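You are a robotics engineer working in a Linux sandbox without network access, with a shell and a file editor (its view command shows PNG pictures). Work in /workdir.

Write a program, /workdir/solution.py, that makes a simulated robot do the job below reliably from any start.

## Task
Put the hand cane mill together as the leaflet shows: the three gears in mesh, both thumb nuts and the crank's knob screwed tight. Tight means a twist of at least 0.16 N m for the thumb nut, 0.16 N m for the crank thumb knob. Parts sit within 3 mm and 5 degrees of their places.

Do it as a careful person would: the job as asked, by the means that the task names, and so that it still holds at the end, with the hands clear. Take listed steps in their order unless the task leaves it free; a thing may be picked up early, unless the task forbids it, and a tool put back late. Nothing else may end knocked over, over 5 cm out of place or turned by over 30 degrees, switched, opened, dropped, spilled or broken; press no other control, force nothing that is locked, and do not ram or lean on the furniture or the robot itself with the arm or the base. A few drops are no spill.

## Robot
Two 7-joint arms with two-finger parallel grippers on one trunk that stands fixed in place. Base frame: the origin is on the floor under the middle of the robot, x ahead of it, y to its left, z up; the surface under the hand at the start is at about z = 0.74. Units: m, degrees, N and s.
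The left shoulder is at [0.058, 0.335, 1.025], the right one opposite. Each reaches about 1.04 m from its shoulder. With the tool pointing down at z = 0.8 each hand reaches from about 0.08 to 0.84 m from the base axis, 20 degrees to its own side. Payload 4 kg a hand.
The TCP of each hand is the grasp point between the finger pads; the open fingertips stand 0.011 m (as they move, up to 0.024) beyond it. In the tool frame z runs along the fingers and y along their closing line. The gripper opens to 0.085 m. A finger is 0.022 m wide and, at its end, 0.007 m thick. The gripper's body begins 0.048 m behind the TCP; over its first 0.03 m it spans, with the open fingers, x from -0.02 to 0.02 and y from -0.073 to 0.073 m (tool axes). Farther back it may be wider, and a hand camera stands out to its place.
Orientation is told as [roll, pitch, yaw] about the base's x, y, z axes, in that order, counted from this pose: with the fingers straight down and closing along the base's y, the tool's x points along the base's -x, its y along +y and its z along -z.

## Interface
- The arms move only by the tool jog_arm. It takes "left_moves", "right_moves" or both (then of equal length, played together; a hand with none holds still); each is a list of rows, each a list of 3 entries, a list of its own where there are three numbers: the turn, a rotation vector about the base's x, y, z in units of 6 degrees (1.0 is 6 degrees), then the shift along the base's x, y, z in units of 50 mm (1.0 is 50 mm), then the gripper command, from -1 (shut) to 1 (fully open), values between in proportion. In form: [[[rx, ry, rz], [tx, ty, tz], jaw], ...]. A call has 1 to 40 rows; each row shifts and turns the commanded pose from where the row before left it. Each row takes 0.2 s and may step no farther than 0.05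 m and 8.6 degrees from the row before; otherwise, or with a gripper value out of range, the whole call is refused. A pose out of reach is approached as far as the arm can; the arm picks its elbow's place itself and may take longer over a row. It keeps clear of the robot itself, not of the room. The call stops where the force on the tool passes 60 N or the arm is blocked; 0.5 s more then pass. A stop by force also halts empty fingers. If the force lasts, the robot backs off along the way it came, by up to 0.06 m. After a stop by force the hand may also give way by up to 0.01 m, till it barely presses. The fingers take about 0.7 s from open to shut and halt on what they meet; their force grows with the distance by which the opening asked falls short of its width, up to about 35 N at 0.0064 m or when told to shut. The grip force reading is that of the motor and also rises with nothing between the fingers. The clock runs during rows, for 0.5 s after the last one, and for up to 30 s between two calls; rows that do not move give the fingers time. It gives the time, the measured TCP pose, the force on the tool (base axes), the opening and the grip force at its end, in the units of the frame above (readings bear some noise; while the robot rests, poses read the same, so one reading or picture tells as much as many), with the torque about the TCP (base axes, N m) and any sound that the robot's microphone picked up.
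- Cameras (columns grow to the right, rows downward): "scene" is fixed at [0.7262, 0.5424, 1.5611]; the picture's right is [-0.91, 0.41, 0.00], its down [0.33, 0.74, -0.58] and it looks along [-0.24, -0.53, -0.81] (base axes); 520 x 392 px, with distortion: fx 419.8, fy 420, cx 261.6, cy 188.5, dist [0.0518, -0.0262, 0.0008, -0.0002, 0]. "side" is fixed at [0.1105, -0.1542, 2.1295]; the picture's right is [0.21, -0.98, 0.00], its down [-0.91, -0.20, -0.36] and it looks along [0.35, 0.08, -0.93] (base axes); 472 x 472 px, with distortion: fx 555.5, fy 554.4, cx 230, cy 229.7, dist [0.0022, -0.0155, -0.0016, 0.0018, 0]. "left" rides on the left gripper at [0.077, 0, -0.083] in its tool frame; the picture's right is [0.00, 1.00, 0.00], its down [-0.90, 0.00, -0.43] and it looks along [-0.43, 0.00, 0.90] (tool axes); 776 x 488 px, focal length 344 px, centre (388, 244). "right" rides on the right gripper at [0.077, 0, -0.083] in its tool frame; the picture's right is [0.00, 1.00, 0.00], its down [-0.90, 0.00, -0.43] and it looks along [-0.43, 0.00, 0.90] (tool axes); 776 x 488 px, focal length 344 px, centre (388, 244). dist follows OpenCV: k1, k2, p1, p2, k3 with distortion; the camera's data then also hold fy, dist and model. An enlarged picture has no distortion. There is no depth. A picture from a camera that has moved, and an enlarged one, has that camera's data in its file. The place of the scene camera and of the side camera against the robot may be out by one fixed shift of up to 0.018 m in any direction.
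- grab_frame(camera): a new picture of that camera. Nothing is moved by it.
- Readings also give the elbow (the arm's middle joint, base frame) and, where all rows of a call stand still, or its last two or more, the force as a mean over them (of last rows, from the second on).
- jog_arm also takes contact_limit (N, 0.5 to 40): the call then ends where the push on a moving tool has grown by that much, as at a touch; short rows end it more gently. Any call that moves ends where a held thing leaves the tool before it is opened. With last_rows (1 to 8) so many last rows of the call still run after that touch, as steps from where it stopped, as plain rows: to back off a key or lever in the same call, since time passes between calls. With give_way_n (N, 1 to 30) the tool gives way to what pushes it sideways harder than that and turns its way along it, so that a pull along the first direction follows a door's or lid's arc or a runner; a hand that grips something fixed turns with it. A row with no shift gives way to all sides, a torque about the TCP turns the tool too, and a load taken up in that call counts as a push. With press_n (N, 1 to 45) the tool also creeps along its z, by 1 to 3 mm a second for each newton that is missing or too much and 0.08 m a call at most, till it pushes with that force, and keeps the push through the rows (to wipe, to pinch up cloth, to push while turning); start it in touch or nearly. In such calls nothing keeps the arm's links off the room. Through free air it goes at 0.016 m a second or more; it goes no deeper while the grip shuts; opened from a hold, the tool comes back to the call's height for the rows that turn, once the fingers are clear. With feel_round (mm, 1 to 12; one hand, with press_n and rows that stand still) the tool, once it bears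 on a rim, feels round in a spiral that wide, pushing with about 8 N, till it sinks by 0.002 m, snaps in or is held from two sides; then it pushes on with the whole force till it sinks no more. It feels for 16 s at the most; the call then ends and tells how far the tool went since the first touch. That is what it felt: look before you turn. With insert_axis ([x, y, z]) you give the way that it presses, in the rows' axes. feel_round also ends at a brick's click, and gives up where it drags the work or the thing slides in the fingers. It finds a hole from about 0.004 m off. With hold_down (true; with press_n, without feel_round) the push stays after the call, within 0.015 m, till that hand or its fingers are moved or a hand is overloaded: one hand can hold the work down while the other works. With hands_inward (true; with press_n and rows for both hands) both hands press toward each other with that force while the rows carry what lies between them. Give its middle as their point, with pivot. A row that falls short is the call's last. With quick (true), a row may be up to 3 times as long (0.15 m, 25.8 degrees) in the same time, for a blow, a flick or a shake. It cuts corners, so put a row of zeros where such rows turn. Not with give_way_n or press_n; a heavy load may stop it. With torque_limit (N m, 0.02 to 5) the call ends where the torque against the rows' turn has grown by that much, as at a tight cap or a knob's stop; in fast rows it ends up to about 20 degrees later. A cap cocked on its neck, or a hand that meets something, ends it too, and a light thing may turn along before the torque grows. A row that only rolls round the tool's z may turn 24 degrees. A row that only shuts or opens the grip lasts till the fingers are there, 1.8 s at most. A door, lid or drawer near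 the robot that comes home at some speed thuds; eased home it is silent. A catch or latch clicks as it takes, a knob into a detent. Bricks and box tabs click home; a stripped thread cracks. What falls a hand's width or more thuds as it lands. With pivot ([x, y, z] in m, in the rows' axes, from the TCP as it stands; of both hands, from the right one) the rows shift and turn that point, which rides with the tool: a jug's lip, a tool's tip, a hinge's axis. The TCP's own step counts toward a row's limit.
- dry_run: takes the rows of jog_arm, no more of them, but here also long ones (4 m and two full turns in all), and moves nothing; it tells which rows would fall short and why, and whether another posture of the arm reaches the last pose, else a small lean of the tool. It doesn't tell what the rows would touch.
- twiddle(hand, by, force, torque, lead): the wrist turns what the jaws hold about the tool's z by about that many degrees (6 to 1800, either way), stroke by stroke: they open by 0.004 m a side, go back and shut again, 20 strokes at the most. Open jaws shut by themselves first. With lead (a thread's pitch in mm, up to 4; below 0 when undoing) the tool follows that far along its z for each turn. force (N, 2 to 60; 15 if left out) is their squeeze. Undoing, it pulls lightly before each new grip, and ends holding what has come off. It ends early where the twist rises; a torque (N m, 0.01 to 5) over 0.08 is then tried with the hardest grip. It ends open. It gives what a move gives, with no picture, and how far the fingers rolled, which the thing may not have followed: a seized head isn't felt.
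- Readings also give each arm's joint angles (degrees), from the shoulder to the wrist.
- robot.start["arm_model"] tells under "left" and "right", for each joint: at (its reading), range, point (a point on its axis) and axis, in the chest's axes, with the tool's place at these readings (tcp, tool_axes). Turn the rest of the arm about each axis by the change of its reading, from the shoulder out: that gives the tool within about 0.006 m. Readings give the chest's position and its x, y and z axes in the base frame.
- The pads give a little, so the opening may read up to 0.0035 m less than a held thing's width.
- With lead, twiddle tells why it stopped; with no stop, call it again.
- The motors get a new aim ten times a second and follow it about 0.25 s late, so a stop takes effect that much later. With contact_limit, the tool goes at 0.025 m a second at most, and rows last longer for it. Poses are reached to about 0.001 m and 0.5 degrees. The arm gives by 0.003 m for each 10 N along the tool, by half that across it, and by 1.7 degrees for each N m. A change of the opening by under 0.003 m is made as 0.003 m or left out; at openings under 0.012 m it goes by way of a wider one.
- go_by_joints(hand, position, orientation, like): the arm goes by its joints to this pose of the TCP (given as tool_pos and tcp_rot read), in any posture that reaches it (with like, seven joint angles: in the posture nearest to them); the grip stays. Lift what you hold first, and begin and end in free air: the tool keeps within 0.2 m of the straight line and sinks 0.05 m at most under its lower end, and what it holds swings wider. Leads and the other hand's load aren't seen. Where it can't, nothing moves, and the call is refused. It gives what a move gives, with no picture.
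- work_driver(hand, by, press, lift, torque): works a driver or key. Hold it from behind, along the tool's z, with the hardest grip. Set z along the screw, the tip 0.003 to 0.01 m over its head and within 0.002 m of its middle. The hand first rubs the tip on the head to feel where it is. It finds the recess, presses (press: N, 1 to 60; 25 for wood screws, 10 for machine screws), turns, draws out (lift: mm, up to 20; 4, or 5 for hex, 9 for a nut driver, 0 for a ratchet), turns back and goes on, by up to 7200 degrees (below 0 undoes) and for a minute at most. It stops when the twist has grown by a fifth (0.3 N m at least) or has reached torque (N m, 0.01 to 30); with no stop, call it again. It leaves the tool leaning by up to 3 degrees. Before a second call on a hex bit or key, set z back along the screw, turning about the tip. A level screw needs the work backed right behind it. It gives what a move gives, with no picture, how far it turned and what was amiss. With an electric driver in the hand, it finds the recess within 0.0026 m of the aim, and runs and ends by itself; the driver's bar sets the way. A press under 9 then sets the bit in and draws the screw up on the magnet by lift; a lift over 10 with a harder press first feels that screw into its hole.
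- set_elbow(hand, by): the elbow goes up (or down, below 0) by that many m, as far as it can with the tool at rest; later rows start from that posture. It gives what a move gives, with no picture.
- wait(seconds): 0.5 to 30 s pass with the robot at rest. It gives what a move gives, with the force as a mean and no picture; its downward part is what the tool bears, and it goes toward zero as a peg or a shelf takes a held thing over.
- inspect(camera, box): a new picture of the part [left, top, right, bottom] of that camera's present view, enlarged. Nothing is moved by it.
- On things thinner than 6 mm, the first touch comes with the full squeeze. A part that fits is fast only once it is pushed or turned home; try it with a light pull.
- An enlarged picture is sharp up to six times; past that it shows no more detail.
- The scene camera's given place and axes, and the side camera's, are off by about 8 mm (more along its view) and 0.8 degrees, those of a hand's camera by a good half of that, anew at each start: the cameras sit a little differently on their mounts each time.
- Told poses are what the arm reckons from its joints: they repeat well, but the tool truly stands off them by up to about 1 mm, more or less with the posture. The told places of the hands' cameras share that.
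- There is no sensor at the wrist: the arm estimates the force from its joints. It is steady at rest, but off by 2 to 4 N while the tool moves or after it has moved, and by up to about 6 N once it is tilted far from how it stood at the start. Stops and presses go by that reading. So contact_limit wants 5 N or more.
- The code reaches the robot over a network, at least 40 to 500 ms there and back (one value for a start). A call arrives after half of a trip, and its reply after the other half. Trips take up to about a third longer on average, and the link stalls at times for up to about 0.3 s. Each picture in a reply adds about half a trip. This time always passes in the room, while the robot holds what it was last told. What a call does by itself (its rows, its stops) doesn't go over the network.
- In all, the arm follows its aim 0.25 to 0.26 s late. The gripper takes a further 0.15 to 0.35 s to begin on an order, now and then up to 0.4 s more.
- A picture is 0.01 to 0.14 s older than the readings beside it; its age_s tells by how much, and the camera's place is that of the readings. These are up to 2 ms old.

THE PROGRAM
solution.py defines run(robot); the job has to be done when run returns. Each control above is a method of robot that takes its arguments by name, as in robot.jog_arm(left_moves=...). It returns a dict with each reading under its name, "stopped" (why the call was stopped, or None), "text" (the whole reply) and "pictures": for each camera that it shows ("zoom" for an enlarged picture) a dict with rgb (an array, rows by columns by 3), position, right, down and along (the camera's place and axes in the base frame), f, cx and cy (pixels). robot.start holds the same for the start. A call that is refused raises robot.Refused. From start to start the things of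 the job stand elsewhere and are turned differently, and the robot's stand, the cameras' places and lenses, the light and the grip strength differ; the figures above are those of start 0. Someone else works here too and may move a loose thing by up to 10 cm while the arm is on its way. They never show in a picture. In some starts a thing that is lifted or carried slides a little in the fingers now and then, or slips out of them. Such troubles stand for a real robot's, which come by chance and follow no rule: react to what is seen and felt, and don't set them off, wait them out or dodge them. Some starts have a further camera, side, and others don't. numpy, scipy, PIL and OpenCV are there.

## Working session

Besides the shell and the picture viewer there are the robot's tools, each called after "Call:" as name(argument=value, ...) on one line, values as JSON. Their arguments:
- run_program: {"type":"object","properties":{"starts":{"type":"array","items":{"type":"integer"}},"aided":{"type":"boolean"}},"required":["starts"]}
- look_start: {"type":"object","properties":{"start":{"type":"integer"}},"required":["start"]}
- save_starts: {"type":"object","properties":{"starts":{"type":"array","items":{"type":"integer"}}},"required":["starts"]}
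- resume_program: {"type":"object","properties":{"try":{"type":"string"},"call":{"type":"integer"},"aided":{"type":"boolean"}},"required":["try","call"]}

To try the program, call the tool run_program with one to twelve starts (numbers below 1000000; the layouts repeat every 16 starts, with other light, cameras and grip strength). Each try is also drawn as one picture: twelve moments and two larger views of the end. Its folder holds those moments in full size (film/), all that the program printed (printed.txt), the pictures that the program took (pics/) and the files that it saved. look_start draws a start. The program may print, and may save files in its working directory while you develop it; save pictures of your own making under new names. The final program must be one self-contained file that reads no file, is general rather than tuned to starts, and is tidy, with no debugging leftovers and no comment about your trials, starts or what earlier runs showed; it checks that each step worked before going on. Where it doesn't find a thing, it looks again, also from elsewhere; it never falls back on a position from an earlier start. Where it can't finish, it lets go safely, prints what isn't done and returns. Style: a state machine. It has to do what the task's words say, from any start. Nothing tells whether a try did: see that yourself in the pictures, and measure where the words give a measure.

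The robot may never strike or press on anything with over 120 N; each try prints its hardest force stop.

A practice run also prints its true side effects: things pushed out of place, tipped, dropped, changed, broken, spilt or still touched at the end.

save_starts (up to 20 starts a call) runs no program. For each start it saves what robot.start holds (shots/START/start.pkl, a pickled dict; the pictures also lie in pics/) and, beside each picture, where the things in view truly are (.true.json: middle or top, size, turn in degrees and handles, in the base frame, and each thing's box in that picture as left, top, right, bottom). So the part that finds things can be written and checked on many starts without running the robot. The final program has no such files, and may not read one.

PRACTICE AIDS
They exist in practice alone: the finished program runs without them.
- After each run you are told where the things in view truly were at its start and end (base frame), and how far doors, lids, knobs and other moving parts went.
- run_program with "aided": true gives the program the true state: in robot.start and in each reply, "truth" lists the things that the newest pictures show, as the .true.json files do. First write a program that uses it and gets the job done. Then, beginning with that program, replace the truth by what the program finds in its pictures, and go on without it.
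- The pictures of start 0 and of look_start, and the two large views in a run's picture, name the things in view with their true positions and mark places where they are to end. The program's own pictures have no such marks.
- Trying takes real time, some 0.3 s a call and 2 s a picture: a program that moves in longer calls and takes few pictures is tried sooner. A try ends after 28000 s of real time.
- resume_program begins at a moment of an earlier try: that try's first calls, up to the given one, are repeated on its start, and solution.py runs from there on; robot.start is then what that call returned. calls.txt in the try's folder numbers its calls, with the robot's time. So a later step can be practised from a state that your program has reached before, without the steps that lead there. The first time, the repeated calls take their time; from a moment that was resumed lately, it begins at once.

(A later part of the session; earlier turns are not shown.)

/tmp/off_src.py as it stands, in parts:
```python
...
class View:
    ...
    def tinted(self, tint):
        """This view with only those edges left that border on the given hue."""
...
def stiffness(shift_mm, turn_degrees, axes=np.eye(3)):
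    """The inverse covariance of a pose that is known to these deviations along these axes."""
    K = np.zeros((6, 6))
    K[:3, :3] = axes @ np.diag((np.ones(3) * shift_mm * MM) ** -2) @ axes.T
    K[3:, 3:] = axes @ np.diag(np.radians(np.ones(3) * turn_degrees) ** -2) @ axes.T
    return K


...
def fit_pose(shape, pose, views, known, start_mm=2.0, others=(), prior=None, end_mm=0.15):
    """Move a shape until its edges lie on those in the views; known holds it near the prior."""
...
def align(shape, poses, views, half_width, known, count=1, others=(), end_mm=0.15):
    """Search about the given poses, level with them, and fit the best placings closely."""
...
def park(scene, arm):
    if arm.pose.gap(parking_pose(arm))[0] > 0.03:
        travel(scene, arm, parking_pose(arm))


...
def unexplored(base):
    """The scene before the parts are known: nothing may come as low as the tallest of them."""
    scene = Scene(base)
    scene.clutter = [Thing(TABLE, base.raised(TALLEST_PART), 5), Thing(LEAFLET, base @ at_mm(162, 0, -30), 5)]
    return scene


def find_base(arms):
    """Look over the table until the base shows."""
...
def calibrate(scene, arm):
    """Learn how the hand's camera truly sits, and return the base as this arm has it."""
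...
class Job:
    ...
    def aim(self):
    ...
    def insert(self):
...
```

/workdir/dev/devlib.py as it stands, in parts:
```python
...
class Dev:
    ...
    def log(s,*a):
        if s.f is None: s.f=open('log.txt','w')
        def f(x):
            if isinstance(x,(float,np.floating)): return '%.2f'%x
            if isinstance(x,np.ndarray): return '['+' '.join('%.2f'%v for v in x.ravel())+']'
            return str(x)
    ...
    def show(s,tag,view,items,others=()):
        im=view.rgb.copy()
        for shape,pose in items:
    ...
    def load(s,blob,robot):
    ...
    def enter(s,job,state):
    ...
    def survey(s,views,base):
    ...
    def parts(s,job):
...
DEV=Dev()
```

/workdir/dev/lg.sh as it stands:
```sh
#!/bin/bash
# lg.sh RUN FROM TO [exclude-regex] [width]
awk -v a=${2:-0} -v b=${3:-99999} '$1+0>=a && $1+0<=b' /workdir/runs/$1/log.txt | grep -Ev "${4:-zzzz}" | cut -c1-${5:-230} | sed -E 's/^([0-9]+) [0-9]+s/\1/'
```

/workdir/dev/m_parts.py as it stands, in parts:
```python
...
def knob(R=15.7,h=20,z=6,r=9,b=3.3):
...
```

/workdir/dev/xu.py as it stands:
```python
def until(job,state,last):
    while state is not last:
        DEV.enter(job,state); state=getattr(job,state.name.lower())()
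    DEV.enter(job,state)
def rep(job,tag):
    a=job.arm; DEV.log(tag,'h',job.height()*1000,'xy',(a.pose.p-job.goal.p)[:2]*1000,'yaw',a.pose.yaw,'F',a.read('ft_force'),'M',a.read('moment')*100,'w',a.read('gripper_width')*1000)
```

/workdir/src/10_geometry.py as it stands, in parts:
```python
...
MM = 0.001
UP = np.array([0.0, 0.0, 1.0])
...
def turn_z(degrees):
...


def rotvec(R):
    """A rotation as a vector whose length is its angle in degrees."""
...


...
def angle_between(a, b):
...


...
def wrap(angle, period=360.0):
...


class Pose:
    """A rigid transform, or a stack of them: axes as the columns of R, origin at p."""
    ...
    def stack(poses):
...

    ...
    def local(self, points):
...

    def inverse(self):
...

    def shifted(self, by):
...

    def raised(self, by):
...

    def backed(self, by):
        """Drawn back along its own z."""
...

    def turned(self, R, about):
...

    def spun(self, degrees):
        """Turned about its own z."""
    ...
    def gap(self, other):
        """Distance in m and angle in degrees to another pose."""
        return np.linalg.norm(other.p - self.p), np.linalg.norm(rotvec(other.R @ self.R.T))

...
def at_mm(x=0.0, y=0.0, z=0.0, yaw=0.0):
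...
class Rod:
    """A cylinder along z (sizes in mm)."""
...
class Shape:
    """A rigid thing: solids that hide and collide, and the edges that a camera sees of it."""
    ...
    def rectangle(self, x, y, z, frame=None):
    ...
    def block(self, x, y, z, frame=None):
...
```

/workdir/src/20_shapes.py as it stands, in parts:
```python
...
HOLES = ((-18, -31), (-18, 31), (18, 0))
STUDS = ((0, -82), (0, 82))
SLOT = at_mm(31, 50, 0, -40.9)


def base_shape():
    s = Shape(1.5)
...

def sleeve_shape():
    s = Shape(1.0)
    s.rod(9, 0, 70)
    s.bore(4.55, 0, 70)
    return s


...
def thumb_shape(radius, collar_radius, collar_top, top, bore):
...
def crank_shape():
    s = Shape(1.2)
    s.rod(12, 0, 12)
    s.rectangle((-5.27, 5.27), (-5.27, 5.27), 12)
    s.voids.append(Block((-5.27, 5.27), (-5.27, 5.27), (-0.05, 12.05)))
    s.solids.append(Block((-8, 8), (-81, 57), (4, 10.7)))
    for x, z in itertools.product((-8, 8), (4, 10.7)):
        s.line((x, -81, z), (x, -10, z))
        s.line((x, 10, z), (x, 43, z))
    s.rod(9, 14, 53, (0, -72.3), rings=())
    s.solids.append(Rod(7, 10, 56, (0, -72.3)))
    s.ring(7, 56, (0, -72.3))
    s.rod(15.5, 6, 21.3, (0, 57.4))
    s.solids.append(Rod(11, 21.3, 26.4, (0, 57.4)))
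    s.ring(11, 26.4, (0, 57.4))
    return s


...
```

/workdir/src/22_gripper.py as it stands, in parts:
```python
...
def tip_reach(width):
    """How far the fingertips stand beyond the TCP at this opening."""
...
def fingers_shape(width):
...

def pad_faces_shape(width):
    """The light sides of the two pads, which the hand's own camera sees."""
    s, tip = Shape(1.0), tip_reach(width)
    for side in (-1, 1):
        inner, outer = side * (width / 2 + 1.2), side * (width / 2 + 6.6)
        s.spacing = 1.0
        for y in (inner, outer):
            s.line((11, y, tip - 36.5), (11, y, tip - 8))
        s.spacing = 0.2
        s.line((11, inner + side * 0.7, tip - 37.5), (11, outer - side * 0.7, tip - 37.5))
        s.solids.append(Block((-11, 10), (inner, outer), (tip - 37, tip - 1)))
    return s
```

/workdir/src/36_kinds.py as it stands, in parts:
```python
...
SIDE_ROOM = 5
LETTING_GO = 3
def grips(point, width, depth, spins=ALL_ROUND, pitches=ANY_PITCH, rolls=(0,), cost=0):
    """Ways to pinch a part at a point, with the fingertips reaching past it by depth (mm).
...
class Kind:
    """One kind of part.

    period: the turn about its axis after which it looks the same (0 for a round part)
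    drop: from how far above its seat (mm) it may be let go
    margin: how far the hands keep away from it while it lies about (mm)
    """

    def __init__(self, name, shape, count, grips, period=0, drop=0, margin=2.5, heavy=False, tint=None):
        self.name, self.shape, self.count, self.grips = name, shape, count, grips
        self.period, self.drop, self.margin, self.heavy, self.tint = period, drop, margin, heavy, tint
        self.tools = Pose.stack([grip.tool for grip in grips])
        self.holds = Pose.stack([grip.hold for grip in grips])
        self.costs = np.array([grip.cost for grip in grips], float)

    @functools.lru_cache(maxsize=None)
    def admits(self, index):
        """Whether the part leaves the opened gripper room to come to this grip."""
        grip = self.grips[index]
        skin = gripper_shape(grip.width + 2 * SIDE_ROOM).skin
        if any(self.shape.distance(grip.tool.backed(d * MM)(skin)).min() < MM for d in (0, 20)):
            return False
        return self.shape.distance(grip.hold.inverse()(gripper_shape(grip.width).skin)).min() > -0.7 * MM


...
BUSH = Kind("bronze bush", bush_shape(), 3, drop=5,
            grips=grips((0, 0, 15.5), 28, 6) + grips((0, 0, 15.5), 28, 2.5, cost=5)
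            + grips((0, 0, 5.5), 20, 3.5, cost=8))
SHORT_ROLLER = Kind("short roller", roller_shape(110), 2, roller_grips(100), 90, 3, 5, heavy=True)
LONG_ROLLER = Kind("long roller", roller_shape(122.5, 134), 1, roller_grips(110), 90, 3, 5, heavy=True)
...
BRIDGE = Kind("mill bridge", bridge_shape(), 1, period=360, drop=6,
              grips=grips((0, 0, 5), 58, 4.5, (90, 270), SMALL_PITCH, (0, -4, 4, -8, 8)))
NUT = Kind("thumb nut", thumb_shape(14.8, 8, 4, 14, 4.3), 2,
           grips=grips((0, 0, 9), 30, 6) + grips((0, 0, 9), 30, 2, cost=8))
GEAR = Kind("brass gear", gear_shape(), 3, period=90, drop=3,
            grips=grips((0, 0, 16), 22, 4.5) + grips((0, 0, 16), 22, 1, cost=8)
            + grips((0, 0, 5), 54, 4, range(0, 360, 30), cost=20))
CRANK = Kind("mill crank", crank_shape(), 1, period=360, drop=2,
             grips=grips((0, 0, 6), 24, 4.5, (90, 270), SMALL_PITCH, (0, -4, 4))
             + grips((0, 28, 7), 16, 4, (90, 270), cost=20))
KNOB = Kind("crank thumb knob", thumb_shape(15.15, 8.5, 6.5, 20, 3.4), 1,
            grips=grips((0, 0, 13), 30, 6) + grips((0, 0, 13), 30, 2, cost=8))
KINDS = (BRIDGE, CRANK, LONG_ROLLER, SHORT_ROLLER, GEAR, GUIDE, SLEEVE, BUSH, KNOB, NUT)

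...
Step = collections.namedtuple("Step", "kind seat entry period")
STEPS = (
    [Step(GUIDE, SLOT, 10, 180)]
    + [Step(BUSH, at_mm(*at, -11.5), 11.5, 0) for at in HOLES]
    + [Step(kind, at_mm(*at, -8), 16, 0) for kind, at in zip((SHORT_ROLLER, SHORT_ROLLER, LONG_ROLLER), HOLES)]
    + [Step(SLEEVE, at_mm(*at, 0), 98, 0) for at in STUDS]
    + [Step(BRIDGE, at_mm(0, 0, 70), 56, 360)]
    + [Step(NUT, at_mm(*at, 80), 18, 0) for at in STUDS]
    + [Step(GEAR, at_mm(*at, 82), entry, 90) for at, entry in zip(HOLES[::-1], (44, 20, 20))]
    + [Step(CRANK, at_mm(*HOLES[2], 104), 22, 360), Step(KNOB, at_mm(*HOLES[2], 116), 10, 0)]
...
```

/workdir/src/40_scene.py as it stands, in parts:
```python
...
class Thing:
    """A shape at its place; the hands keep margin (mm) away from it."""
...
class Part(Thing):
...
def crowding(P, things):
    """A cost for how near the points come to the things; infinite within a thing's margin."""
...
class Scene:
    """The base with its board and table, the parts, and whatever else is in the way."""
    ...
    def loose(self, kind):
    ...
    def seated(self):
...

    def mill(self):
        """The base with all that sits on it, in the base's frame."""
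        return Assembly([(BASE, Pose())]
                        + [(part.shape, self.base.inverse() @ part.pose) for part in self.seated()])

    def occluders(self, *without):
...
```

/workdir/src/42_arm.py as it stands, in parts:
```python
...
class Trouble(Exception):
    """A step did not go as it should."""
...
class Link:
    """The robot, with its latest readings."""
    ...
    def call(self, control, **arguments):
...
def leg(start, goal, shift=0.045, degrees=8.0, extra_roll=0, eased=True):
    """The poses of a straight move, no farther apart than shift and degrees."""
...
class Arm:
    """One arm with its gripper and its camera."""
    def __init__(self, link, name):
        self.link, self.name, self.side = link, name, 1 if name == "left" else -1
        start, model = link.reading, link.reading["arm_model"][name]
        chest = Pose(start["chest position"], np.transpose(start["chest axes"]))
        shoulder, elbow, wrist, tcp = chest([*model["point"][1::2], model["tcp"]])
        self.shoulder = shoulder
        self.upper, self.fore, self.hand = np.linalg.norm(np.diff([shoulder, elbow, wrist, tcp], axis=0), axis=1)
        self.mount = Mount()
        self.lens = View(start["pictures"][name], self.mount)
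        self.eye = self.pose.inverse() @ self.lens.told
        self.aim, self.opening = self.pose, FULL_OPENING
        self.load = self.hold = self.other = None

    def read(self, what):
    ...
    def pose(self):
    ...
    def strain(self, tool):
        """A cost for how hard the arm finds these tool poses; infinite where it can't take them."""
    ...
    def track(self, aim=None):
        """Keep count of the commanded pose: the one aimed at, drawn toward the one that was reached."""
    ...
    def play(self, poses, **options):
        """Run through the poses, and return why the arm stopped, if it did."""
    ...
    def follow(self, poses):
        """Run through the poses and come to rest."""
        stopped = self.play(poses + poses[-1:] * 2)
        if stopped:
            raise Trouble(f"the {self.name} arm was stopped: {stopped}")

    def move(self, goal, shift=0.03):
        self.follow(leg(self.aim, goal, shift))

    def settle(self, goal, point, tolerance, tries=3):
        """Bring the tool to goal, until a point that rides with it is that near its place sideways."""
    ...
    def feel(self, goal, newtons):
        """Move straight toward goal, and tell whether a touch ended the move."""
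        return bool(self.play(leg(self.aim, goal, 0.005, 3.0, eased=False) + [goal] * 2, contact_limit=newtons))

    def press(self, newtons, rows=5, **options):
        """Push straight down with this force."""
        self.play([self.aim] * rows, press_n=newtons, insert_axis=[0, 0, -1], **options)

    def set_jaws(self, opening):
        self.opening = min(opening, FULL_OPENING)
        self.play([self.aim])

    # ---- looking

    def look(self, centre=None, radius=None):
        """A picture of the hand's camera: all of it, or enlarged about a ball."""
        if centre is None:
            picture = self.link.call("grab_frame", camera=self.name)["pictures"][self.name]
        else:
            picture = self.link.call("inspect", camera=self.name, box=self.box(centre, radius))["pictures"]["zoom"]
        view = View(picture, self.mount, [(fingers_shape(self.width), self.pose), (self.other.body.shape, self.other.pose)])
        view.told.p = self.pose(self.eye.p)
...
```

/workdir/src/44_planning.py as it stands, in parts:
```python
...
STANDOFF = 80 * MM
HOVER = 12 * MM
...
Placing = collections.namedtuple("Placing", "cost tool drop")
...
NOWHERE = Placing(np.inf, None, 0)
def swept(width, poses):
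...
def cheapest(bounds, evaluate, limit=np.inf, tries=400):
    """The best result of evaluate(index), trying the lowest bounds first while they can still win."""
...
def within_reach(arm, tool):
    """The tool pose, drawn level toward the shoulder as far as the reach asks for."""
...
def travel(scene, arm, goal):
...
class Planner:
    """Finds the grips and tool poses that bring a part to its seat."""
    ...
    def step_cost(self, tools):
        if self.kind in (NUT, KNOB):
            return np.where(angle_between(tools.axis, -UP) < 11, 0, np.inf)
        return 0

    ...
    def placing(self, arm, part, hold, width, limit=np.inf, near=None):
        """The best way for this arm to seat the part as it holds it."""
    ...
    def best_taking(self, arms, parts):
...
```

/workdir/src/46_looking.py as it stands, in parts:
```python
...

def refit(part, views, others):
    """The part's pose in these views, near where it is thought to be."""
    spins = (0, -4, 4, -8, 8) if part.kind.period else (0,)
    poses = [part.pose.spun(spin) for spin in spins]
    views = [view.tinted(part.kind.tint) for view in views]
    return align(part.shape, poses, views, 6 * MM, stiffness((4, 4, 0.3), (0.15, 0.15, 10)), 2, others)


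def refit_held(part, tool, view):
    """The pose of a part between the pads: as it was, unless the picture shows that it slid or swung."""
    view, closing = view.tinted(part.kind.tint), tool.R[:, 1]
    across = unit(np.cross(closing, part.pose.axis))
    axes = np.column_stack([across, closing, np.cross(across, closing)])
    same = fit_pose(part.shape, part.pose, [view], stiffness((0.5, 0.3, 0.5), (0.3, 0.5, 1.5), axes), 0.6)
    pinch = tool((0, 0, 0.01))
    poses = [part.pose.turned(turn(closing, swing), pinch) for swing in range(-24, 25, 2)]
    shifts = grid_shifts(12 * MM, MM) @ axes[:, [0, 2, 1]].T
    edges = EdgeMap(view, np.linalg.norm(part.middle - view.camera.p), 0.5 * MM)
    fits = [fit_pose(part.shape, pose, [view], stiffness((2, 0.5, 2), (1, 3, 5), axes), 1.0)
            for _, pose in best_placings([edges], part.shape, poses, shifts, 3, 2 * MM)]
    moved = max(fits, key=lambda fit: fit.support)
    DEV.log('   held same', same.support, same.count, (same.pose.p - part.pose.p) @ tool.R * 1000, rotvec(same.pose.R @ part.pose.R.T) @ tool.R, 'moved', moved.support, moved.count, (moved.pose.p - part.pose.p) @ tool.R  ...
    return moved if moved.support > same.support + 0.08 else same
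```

```bash
cd /workdir
python3 - <<'E'
p='/workdir/src/42_arm.py'; t=open(p).read()
t=t.replace('''        self.load = self.hold = self.other = None
''','''        self.load = self.hold = self.span = self.other = None
''')
t=t.replace('''        stopped = self.play(poses + poses[-1:] * 2)
        if stopped:
''','''        stopped = self.play(poses + poses[-1:] * 2)
        if stopped and self.load is None and "left the tool" in stopped:
            nearest = int(np.argmin([pose.gap(self.pose) @ np.array([1, MM]) for pose in poses]))
            stopped = self.play(leg(self.aim, poses[nearest]) + poses[nearest:] + poses[-1:])
        if stopped:
''')
t=t.replace('''        return bool(self.play(leg(self.aim, goal, 0.005, 3.0, eased=False) + [goal] * 2, contact_limit=newtons))''',
'''        stopped = self.play(leg(self.aim, goal, 0.005, 3.0, eased=False) + [goal] * 2, contact_limit=newtons)
        if stopped and self.load and "left the tool" in stopped:
            raise Trouble(f"the {self.load.kind.name} left the fingers")
        return bool(stopped)''')
t=t.replace('''    # ---- looking
''','''    def twiddle(self, degrees, torque):
        """Screw down what lies between the jaws, and tell whether the twist rose to the torque."""
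        self.load = None
        reply = self.link.call("twiddle", hand=self.name, by=degrees, torque=torque, lead=THREAD_PITCH)
        self.opening = self.width
        self.track()
        return "twist" in (reply["stopped"] or "")

    def twist(self):
        """The torque about the upright that the tool bears at rest."""
        self.link.call("wait", seconds=1.5)
        return self.read("moment")[2]

    # ---- looking
''')
open(p,'w').write(t)

p='/workdir/src/10_geometry.py'; t=open(p).read()
t=t.replace('''        return np.linalg.norm(other.p - self.p), np.linalg.norm(rotvec(other.R @ self.R.T))''','''        return np.array([np.linalg.norm(other.p - self.p), np.linalg.norm(rotvec(other.R @ self.R.T))])''')
open(p,'w').write(t)

p='/workdir/src/20_shapes.py'; t=open(p).read()
t=t.replace('''SLOT = at_mm(31, 50, 0, -40.9)
''','''SLOT = at_mm(31, 50, 0, -40.9)
COUNTERWEIGHT = (0, 57.4)
THREAD_PITCH = 1.25
''').replace('(0, 57.4))','COUNTERWEIGHT)').replace('COUNTERWEIGHT = COUNTERWEIGHT)','COUNTERWEIGHT = (0, 57.4)')
t=t.replace('''def sleeve_shape():''','''def square_shape(top):
    """The square end of a roller's shaft."""
    s = Shape(0.6)
    s.block((-4.9, 4.9), (-4.9, 4.9), (90, top - 2))
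    s.rectangle((-3.4, 3.4), (-3.4, 3.4), top)
    return s


def sleeve_shape():''')
open(p,'w').write(t)

p='/workdir/src/36_kinds.py'; t=open(p).read()
t=t.replace('thumb_shape(15.15, 8.5, 6.5, 20, 3.4)','thumb_shape(15.15, 8.5, 6, 18, 3.4)').replace('grips((0, 0, 13), 30, 6) + grips((0, 0, 13), 30, 2, cost=8)','grips((0, 0, 12), 30, 6) + grips((0, 0, 12), 30, 2, cost=8)')
t=t.replace('''[Step(GEAR, at_mm(*at, 82), entry, 90) for at, entry in zip(HOLES[::-1], (44, 20, 20))]''','''[Step(GEAR, at_mm(*at, 82, yaw), entry, 90) for at, yaw, entry in zip(HOLES[::-1], (0, 24.5, 5.5), (44, 20, 20))]''')
t=t.replace('''KINDS = (BRIDGE''','''SQUARES = {SHORT_ROLLER: square_shape(110), LONG_ROLLER: square_shape(122.5)}
KINDS = (BRIDGE''')
open(p,'w').write(t)

p='/workdir/src/46_looking.py'; t=open(p).read()
a=t.index('def refit(part'); b=t.index('def refit_held')
t=t[:a]+'''RESTING = stiffness((4, 4, 0.3), (0.15, 0.15, 10))
OFFERED = stiffness(2, (1, 1, 3))


def refit(part, views, others, known):
    """The part's pose in these views, near where it is thought to be."""
    spins = (0, -4, 4, -8, 8) if part.kind.period else (0,)
    poses = [part.pose.spun(spin) for spin in spins]
    views = [view.tinted(part.kind.tint) for view in views]
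    return align(part.shape, poses, views, 6 * MM, known, 2, others)


def refit_square(roller, shift, view, others):
    """A seated roller's pose, by the square end of its shaft."""
    shape, known = SQUARES[roller.kind], stiffness((0.6, 0.6, 0.4), (0.1, 0.1, 10))
    fits = [fit_pose(shape, roller.pose.shifted(shift).spun(spin), [view], known, 1.0, others)
            for spin in range(0, 90, 10)]
    return max(fits, key=lambda fit: fit.support)


'''+t[b:]
open(p,'w').write(t)

p='/workdir/src/44_planning.py'; t=open(p).read()
t=t.replace('''            return np.where(angle_between(tools.axis, -UP) < 11, 0, np.inf)''','''            lean = angle_between(tools.axis, -UP)
            return np.where(lean < 8, 4 * lean, np.inf)''')
t=t.replace('''@functools.lru_cache(maxsize=None)
def meeting_tools''','''def steadying(scene, arm, crank, knob_seat):
    """A tool pose that pinches the crank's counterweight, clear of the hand that turns the knob."""
    options = grips((*COUNTERWEIGHT, 14), 31, 7, pitches=(-90, -80, -70, -60, 60, 70, 80, 90))
    tools = crank.pose @ Pose.stack([grip.tool for grip in options])
    things = scene.things(crank) + [Thing(TURNING_HAND, knob_seat, 6)]
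    across = 0.5 * np.abs(angle_between(tools.R[..., 1], crank.pose.R[:, 1]) - 90)
    bounds = across + np.maximum(arm.strain(tools), arm.strain(tools.backed(STANDOFF)))

    def evaluate(k):
        P = swept(31 + 2 * SIDE_ROOM, [tools[k].backed(d * STANDOFF) for d in (0, 0.3, 1)])
        return Placing(bounds[k] + crowding(P, things), tools[k], 0)

    return cheapest(bounds, evaluate) or NOWHERE


@functools.lru_cache(maxsize=None)
def meeting_tools''')
open(p,'w').write(t)

p='/workdir/src/22_gripper.py'; t=open(p).read()
t=t.replace('''def pad_faces_shape''','''def turning_hand_shape():
    """The room that a hand sweeps while it turns the knob, from the knob's seat."""
    s = Shape()
    s.solids = [Rod(37, 6, 45), Rod(57, 40, 65), Rod(76, 58, 200), Rod(100, 104, 200)]
    return s


TURNING_HAND = turning_hand_shape()


def pad_faces_shape''')
open(p,'w').write(t)
E
cat > src/60_job.py <<'E'
# ---------------------------------------------------------------- the job

LOOKOUT = 60 * MM
SQUARE_PLAY = 3.5
TIGHT = 0.16


class State(enum.Enum):
    EXPLORE = enum.auto()
    CHOOSE = enum.auto()
    TAKE = enum.auto()
    PASS = enum.auto()
    STEADY = enum.auto()
    CARRY = enum.auto()
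    AIM = enum.auto()
    INSERT = enum.auto()
    SCREW = enum.auto()
    RELEASE = enum.auto()
    PRESS = enum.auto()
    CHECK = enum.auto()
    FINISH = enum.auto()
    END = enum.auto()


class Job:
    """The state machine: each state's method does one thing and returns the next state."""

    def __init__(self, robot):
        self.link = Link(robot)
        self.arms = left, right = Arm(self.link, "left"), Arm(self.link, "right")
        left.other, right.other = right, left
        self.scene = self.step = self.planner = self.taking = self.placing = None
        self.arm = self.part = self.seat = self.goal = self.steadier = None
        self.keying = 0.0

    def run(self, state=State.EXPLORE):
        while state is not State.END:
            DEV.enter(self, state)  #DEV
            try:
                state = getattr(self, "on_" + state.name.lower())()
            except Trouble as trouble:
                DEV.log('TROUBLE', trouble)  #DEV
                state = State.END

    def on_explore(self):
        base, self.views = find_base(self.arms), []
        for arm in self.arms[::-1]:
            scene = unexplored(base)
            park(scene, arm.other)
            seen = calibrate(scene, arm)
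            base = seen if arm.side < 0 else base
            self.views += survey(unexplored(base), arm)
        self.scene = Scene(base)
        DEV.parts(self)  #DEV
        return State.CHOOSE

    def on_choose(self):
        done = [part.step for part in self.scene.seated()]
        self.step = next((step for step in STEPS if not any(step is other for other in done)), None)
        if self.step is None:
            return State.FINISH
        self.planner = Planner(self.scene, self.step, self.scene.base @ self.step.seat)
        self.taking = self.planner.best_taking(self.arms, self.scene.loose(self.step.kind))
        if self.taking is None:
            raise Trouble(f"no grip is found for the {self.step.kind.name}")
        self.arm, self.part = self.taking.arm, self.taking.part
        DEV.log('plan', self.step.kind.name, self.arm.name, 'cost', self.taking.cost, 'width', self.taking.grip.width, 'lean', angle_between((self.part.pose @ self.taking.grip.tool).axis, -UP), 'at', self.part.pose.p * 1000)  #DEV
        return State.TAKE

    # ---- getting hold of the part

    def grasp(self, arm, grip, known):
        """Come to the part, look at it closely and pinch it."""
        part = self.part
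        arm.set_jaws(grip.width + 2 * SIDE_ROOM)
        travel(self.scene, arm, (part.pose @ grip.tool).backed(STANDOFF))
        view = arm.look(part.middle, part.shape.radius * 1.2 + 8 * MM)
        fit = refit(part, [view], self.scene.occluders(part), known)
        DEV.log('refit', fit.support, (fit.pose.p - part.pose.p) * 1000, rotvec(fit.pose.R @ part.pose.R.T)); DEV.show('take', view, [(part.shape, fit.pose)])  #DEV
        if fit.support < 0.35:
            raise Trouble(f"the {part.kind.name} is not where it was")
        part.pose = fit.pose
        tool = part.pose @ grip.tool
        arm.move(tool.backed(35 * MM))
        touched = arm.feel(tool, 10)
        arm.set_jaws(0)
        DEV.log('shut', touched, arm.read('gripper_width') * 1000, arm.read('grip_force'), tool.local(arm.pose.p) * 1000, arm.read('ft_force'))  #DEV
        if not -4.5 < arm.width - grip.width < 2.5:
            raise Trouble(f"the {part.kind.name} is not between the fingers")
        arm.load, arm.span = part, grip.width
        arm.hold = grip.hold.shifted(arm.pose.local(tool.p) * [1, 0, 1])

    def let_go(self, arm, back=STANDOFF):
        arm.load = None
        arm.set_jaws(max(arm.opening, arm.span + 2 * LETTING_GO + 1))
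        arm.move(arm.aim.backed(back), 0.02)

    def look_at_load(self):
        arm, part = self.arm, self.part
        view = arm.look(part.middle, part.shape.radius * 1.15 + 3 * MM)
        fit = refit_held(part, arm.pose, view)
        DEV.show('hold', view, [(part.shape, fit.pose)])  #DEV
        if fit.support > 0.35:
            part.pose, arm.hold = fit.pose, arm.pose.inverse() @ fit.pose

    def on_take(self):
        arm = self.arm
        park(self.scene, arm.other)
        self.grasp(arm, self.taking.grip, RESTING)
        arm.move(arm.aim.raised(30 * MM), 0.015)
        self.look_at_load()
        return State.CARRY

    def on_pass(self):
        giver, taker = self.arm, self.arm.other
        meeting = self.planner.meeting(giver, self.part, giver.hold, giver.span)
        if meeting is None:
            raise Trouble(f"the {self.part.kind.name} can't be passed on as it is held")
        DEV.log('meeting', meeting.cost, meeting.grip.width, meeting.pose.p * 1000, (meeting.pose @ giver.hold.inverse()).axis, (meeting.pose @ meeting.grip.tool).axis)  #DEV
        travel(self.scene, giver, meeting.pose @ giver.hold.inverse())
        self.look_at_load()
        self.grasp(taker, meeting.grip, OFFERED)
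        self.arm = taker
        self.let_go(giver)
        park(self.scene, giver)
        self.look_at_load()
        return State.CARRY

    def on_steady(self):
        """Have the other hand keep the crank from turning with the knob."""
        arm, crank = self.arm.other, self.scene.seated_at(STEPS[-2])
        tool = steadying(self.scene, arm, crank, self.scene.base @ self.step.seat).tool
        if tool is None:
            raise Trouble("the crank can't be held")
        arm.span = 31
        arm.set_jaws(arm.span + 2 * SIDE_ROOM)
        travel(self.scene, arm, tool.backed(STANDOFF))
        arm.move(tool.backed(25 * MM))
        touched = arm.feel(tool, 8)
        arm.set_jaws(0)
        DEV.log('steady', touched, arm.read('gripper_width') * 1000, tool.axis, tool.R[:, 0], arm.read('ft_force'))  #DEV
        self.steadier = arm
        return State.CARRY

    # ---- bringing it to its seat

    def on_carry(self):
        arm = self.arm
        self.placing = self.planner.placing(arm, self.part, arm.hold, arm.span)
        DEV.log('placing', self.placing.cost, self.placing.drop * 1000)  #DEV
        if self.placing is NOWHERE:
            return State.PASS
        if self.step.kind is KNOB and not self.steadier:
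            return State.STEADY
        self.seat = self.placing.tool @ arm.hold
        travel(self.scene, arm, within_reach(arm, self.placing.tool.raised(self.step.entry * MM + LOOKOUT)))
        return State.AIM

    def on_aim(self):
        arm, step, scene, seat = self.arm, self.step, self.scene, self.seat
        held = [(self.part.shape, self.part.pose)]
        view = arm.look(seat.raised(step.entry * MM / 2).p, 0.07)
        fit = fit_pose(scene.mill(), scene.base, [view], stiffness((0.8, 0.8, 0.5), 0.03), 1.2, held)
        shift = fit.pose.p - scene.base.p
        DEV.log('mill', fit.support, shift * 1000); DEV.show('mill', view, [(scene.mill(), fit.pose)], held)  #DEV
        self.keying = 0.0
        if step.kind in (GEAR, CRANK):
            roller = scene.roller_under(seat)
            view = arm.look(seat.raised(12 * MM).p, 0.025)
            others = held + [(shape, pose.shifted(shift)) for shape, pose in scene.occluders(roller, self.part)]
            fit = refit_square(roller, shift, view, others)
            self.keying = wrap(fit.pose.yaw - seat.yaw, 90)
            DEV.log('square', fit.support, fit.count, fit.pose.yaw, (fit.pose.p - roller.pose.p - shift) * 1000, 'keying', self.keying); DEV.show('square', view, [(SQUARES[roller.kind], fit.pose)], others)  #DEV
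            shift = shift + (fit.pose.p - roller.pose.p - shift) * [1, 1, 0]
            roller.pose = Pose(roller.pose.p, turn_z(fit.pose.yaw))
        self.seat = seat.shifted(shift)
        arm.move((self.seat.spun(self.keying) @ arm.hold.inverse()).raised(step.entry * MM + HOVER))
        self.look_at_load()
        return State.INSERT

    def height(self):
        """How far the part in the hand is above its seat."""
        return self.part.pose.p[2] - self.seat.p[2]

    def spin(self, degrees):
        """Turn the part in the hand about the upright."""
        arm = self.arm
        goal = arm.aim.turned(turn_z(degrees), (arm.aim @ arm.hold).p)
        count = 1 + int(abs(degrees) / 4)
        arm.follow([arm.aim.turned(turn_z(degrees * (k + 1) / count), (goal @ arm.hold).p) for k in range(count)])

    def lower(self, height, slack, remedies):
        """Bring the part down to this height above its seat, trying the remedies where it catches."""
        for remedy in [*remedies, None]:
            touched = self.arm.feel(self.arm.aim.raised(height - self.height()), 8)
            DEV.log('down', touched, 'left', self.height() * 1000, 'xy', (self.part.pose.p - self.seat.p)[:2] * 1000, 'force', self.arm.read('ft_force'))  #DEV
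            if self.height() < height + slack:
                return
            if remedy:
                remedy()
        raise Trouble(f"the {self.part.kind.name} won't go down")

    def on_insert(self):
        arm, step = self.arm, self.step
        above = self.seat.spun(self.keying).raised((step.entry + 3) * MM)
        arm.settle(above @ arm.hold.inverse(), above.p, 0.5 * MM)
        feel_round = functools.partial(arm.press, 12, feel_round=3)
        remedies = [feel_round, feel_round]

        def wiggles(*turns):
            def wiggle(degrees):
                arm.move(arm.aim.raised(1.5 * MM))
                self.spin(degrees)
            return [functools.partial(wiggle, degrees) for degrees in turns]

        if step.kind in (NUT, KNOB):
            self.lower(2 * MM, 7.5 * MM, remedies)
            return State.SCREW
        if step.kind in (GEAR, CRANK):
            self.lower(12.5 * MM if step.kind is GEAR else 2 * MM, 2 * MM, wiggles(5, -10, 5) + remedies)
            overshoot = np.sign(self.keying) * min(abs(self.keying), SQUARE_PLAY)
            self.spin(wrap(self.seat.yaw - self.part.pose.yaw) - overshoot)
            self.spin(overshoot)
            remedies = wiggles(5, -10, 15, -20)
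        if step.kind is BUSH:
            remedies.insert(0, functools.partial(arm.press, 25))
        drop = self.placing.drop
        self.lower(drop or -1.5 * MM, 2 * MM if drop else 3.5 * MM, remedies)
        return State.RELEASE

    def on_screw(self):
        arm, hold = self.arm, self.arm.hold
        for _ in range(6):
            risen = arm.twiddle(1800, 0.25)
            self.part.pose = arm.pose @ hold
            DEV.log('screwed', risen, self.height() * 1000)  #DEV
            if risen and self.height() < 2.5 * MM and self.snug(arm):
                return State.RELEASE
        raise Trouble(f"the {self.part.kind.name} won't get tight")

    def snug(self, arm):
        """Give a last turn with the hardest grip, and tell whether it met with enough twist."""
        opening = arm.opening
        arm.move(arm.aim.spun(-20))
        arm.move(arm.aim.spun(4))
        arm.set_jaws(0)
        twists = [arm.twist()]
        for _ in range(4):
            arm.play([arm.aim.spun(4.5)] * 2)
            twists.append(arm.twist())
        arm.set_jaws(opening)
        DEV.log('snug', np.array(twists), arm.twist())  #DEV
        return max(twists) - twists[0] > TIGHT

    def on_release(self):
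        self.let_go(self.arm, 25 * MM if self.step.kind is BUSH else STANDOFF)
        if self.steadier:
            self.let_go(self.steadier)
            self.steadier = None
        return State.PRESS if self.step.kind is BUSH else State.CHECK

    def on_press(self):
        """Push a bush home with the shut fingertips."""
        arm, top = self.arm, self.seat.raised(19.5 * MM).p
        tool = Pose(top, arm.aim.R).backed(tip_reach(0) * MM)
        tool = tool.raised(top[2] - tool(fingers_shape(0).hull)[:, 2].min())
        arm.set_jaws(0)
        arm.move(tool.raised(14 * MM))
        for newtons in (30, 45, None):
            arm.feel(tool.raised(-3 * MM), 8)
            DEV.log('press touch', (arm.pose.p - tool.p) * 1000, arm.read('ft_force'))  #DEV
            if arm.pose.p[2] - tool.p[2] < 0.8 * MM or newtons is None:
                break
            arm.press(newtons, 8)
            DEV.log('pressed', (arm.pose.p - tool.p) * 1000, arm.read('ft_force'))  #DEV
            arm.move(tool.shifted(UP * (arm.pose.p[2] - tool.p[2] + 3 * MM)), 0.005)
        arm.move(arm.aim.raised(10 * MM), 0.01)
        arm.opening = 40
        arm.move(arm.aim.backed(STANDOFF - 20 * MM), 0.02)
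        return State.CHECK

    def on_check(self):
        arm, part = self.arm, self.part
        seat = self.scene.base @ self.step.seat
        part.pose = seat.spun(Pose(R=seat.R.T @ part.pose.R).yaw)
        view = arm.look(part.middle, part.shape.radius * 1.2 + 25 * MM)
        mill = fit_pose(self.scene.mill(), self.scene.base, [view], stiffness((0.8, 0.8, 0.5), 0.03), 1.2, [(part.shape, part.pose)])
        shift = mill.pose.p - self.scene.base.p
        fit = fit_pose(part.shape, part.pose.shifted(shift), [view.tinted(part.kind.tint)], stiffness((0.3, 0.3, 3), (1, 1, 5)), 2.0, self.scene.occluders(part))
        DEV.log('check', mill.support, fit.support, (fit.pose.p - shift - seat.p) * 1000, fit.pose.tilt, fit.pose.yaw); DEV.show('check', view, [(part.shape, fit.pose)], self.scene.occluders(part))  #DEV
        part.step, part.margin = self.step, 1.2 * MM
        return State.CHOOSE

    def on_finish(self):
        for arm in self.arms:
            park(self.scene, arm)
        return State.END


def run(robot):
    Job(robot).run()
E
python3 - <<'E'
p='/workdir/src/40_scene.py'; t=open(p).read()
t=t.replace('''    def mill(self):''','''    def seated_at(self, step):
        return next((part for part in self.parts if part.step is step), None)

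    def roller_under(self, seat):
        rollers = [part for part in self.seated() if part.kind in SQUARES]
        return min(rollers, key=lambda roller: np.linalg.norm(roller.pose.p - seat.p))

    def mill(self):''')
open(p,'w').write(t)
p='/workdir/dev/xu.py'; t=open(p).read(); t=t.replace("getattr(job,state.name.lower())","getattr(job,'on_'+state.name.lower())"); open(p,'w').write(t)
E
cat > dev/x4.py <<'E'
def resume(job,state):
    job.steadier=None; job.keying=0.
    job.scene.parts.append(Part(KNOB,Pose((0.646,-0.41,0.748))))
    job.run(state)
E
python3 dev/build.py resume 011_start15 288 dev/x4.py
```

```text
2115 lines 99490 bytes
```

Call:
resume_program(try="011_start15", call=288, aided=true)

```text
start 15: the program ran to its end; ended at 1514 s after 226 calls; force stops 0; side effects: cm crank is still touched; picture: runs/016_start15/film.png
truly, at the start (base frame, m): bronze bush middle [0.49, 0.216, 0.75], turned -53.0 degrees; long roller middle [0.838, 0.243, 0.807], turned 59.0 degrees; brass gear middle [0.529, -0.179, 0.759], turned 25.0 degrees; bronze bush middle [0.542, 0.226, 0.758], turned 101.0 degrees; short roller middle [0.69, 0.187, 0.803], turned -62.0 degrees; brass gear middle [0.572, -0.412, 0.759], turned 37.0 degrees; bronze bush middle [0.512, 0.14, 0.758], turned -64.0 degrees; short roller middle [0.736, 0.071, 0.803], turned 58.0 degrees; brass gear middle [0.454, -0.313, 0.751], turned -150.0 degrees; cane guide middle [0.668, 0.12, 0.779], turned -90.0 degrees; mill bridge middle [0.768, -0.345, 0.761], turned -90.0 degrees; spacer sleeve middle [0.636, 0.27, 0.783], turned -120.0 degrees; spacer sleeve middle [0.753, 0.208, 0.783], turned 126.0 degrees; mill crank middle [0.663, -0.299, 0.776], turned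 -90.0 degrees; thumb nut middle [0.625, 0.133, 0.755], turned 6.0 degrees; thumb nut middle [0.475, -0.08, 0.747], turned 26.0 degrees
truly, at the end (base frame, m): long roller middle [0.697, -0.079, 0.829], turned 85.0 degrees; brass gear middle [0.661, -0.049, 0.863], turned 26.0 degrees; short roller middle [0.661, -0.11, 0.817], turned -82.0 degrees; brass gear middle [0.697, -0.079, 0.863], turned 85.0 degrees; short roller middle [0.661, -0.049, 0.817], turned 27.0 degrees; brass gear middle [0.661, -0.11, 0.863], turned -172.0 degrees; cane guide middle [0.71, -0.03, 0.801], turned -41.0 degrees; mill bridge middle [0.679, -0.08, 0.845], turned -90.0 degrees; spacer sleeve middle [0.678, -0.162, 0.805], turned 85.0 degrees; mill crank middle [0.697, -0.084, 0.902], turned -89.0 degrees; thumb nut middle [0.678, 0.002, 0.857], turned -129.0 degrees; thumb nut middle [0.678, -0.162, 0.857], turned -123.0 degrees; crank thumb knob middle [0.697, -0.079, 0.895], turned 126.0 degrees; mill bed middle [0.668, -0.08, 0.808], turned -90.0 degrees; mill board middle [0.668, -0.08, 0.752], turned -90.0 degrees; mill leaflet middle [0.943, -0.099, 0.873], turned -90.0 degrees
```

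```bash
cd /workdir && dev/lg.sh 016_start15 0 999 '==|placing|refit|shut|held same' 250
```

```text
288 plan thumb nut right cost 1.32 width 30 lean 0.00 at [475.00 -80.00 740.00]
300 mill 0.60 [1.34 -0.13 0.40]
304 down True left 7.40 xy [-0.65 0.37] force [1.20 1.00 1.90]
305    text twiddle fingers rolled: 890.0 | strokes: 6
305 screwed False 4.80
306    text twiddle fingers rolled: 900.0 | strokes: 6
306 screwed False 1.81
307    text twiddle fingers rolled: 476.0 | strokes: 5 | stopped: the twist at the wrist rose to the torque asked for
307 screwed True 1.11
321 snug [0.23 -0.06 0.07 -0.16 0.18] -0.09
322    text twiddle fingers rolled: 1.0 | strokes: 2 | stopped: the twist at the wrist rose to the torque asked for
322 screwed True 1.30
336 snug [0.17 -0.03 0.17 -0.13 0.01] -0.11
337    text twiddle fingers rolled: 0.0 | strokes: 2 | stopped: the twist at the wrist rose to the torque asked for
337 screwed True 0.90
351 snug [0.00 0.10 -0.06 0.25 0.06] -0.10
354 check 0.64 0.87 [-0.33 0.06 0.07] 0.59 -63.48
354 plan thumb nut left cost 29.39 width 30 lean 0.00 at [625.00 133.00 748.00]
368 mill 0.51 [-0.71 -0.31 -0.86]
372 down True left 8.03 xy [0.08 -0.34] force [-0.70 -2.00 1.80]
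373    text twiddle fingers rolled: 880.0 | strokes: 6
373 screwed False 5.22
374    text twiddle fingers rolled: 720.0 | strokes: 5
374 screwed False 2.92
375    text twiddle fingers rolled: 656.0 | strokes: 6 | stopped: the twist at the wrist rose to the torque asked for
375 screwed True 1.43
389 snug [-0.16 -0.04 -0.28 -0.11 0.16] 0.04
392 check 0.62 0.78 [-0.73 0.03 0.86] 0.34 -54.74
392 plan brass gear right cost 6.07 width 22 lean 5.00 at [572.00 -412.00 748.00]
406 mill 0.60 [0.64 0.03 -0.06]
407 square 0.73 294 59.60 [-0.54 0.26 -0.57] keying -30.26
411 down False left 12.65 xy [0.41 0.28] force [1.20 -0.80 0.20]
414 down False left -0.65 xy [0.68 -0.04] force [1.40 -0.70 0.30]
417 check 0.56 0.81 [0.31 0.60 -0.85] 0.25 89.76
417 plan brass gear right cost 2.22 width 22 lean 0.00 at [529.00 -179.00 748.00]
429 mill 0.47 [0.19 -0.12 -0.79]
430 square 0.90 214 59.76 [-0.47 -0.18 -0.83] keying 35.40
434 down False left 12.59 xy [0.54 0.06] force [1.80 -0.50 0.70]
437 down False left 0.39 xy [0.57 0.36] force [1.00 -1.00 4.50]
440 check 0.53 0.76 [-0.32 -0.88 -0.05] 0.15 24.42
440 plan brass gear right cost 5.78 width 22 lean 5.00 at [454.00 -313.00 740.00]
452 mill 0.50 [0.49 -0.19 -0.47]
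453 square 0.91 231 -75.09 [-0.72 -0.01 -0.93] keying 9.54
457 down False left 12.76 xy [0.73 -0.12] force [1.00 -0.20 0.80]
460 down False left -0.34 xy [0.41 0.30] force [1.50 0.70 2.20]
463 check 0.53 0.78 [-0.11 0.23 -0.53] 0.30 -174.52
463 plan mill crank right cost 20.81 width 24 lean 0.00 at [663.00 -294.80 748.00]
475 mill 0.55 [1.09 -0.34 -1.30]
476 square 0.74 32 87.44 [0.37 0.40 -0.12] keying -2.42
480 down False left 1.20 xy [0.00 -0.25] force [1.90 -0.70 -1.20]
483 down False left 0.90 xy [-0.28 0.24] force [2.00 -0.40 -1.70]
486 check 0.52 0.75 [0.39 0.26 -0.25] 0.28 0.07
486 plan crank thumb knob right cost 11.43 width 30 lean 0.00 at [646.00 -410.00 748.00]
501 steady False 30.80 [0.00 -0.98 -0.17] [-0.00 0.17 -0.98] [1.10 -1.80 0.70]
504 mill 0.53 [0.81 0.68 -0.48]
508 down False left 6.11 xy [0.06 0.02] force [0.00 -0.30 7.20]
509    text twiddle fingers rolled: 790.0 | strokes: 5
509 screwed False 6.32
510    text twiddle fingers rolled: 720.0 | strokes: 5
510 screwed False 5.21
511    text twiddle fingers rolled: 720.0 | strokes: 5
511 screwed False 3.71
512    text twiddle fingers rolled: 95.0 | strokes: 3 | stopped: the twist at the wrist rose to the torque asked for
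512 screwed True 4.00
513    text twiddle fingers rolled: 1.0 | strokes: 2 | stopped: the twist at the wrist rose to the torque asked for
513 screwed True 4.00
514    text twiddle fingers rolled: 1.0 | strokes: 2 | stopped: the twist at the wrist rose to the torque asked for
514 screwed True 4.00
514 TROUBLE the crank thumb knob won't get tight
```

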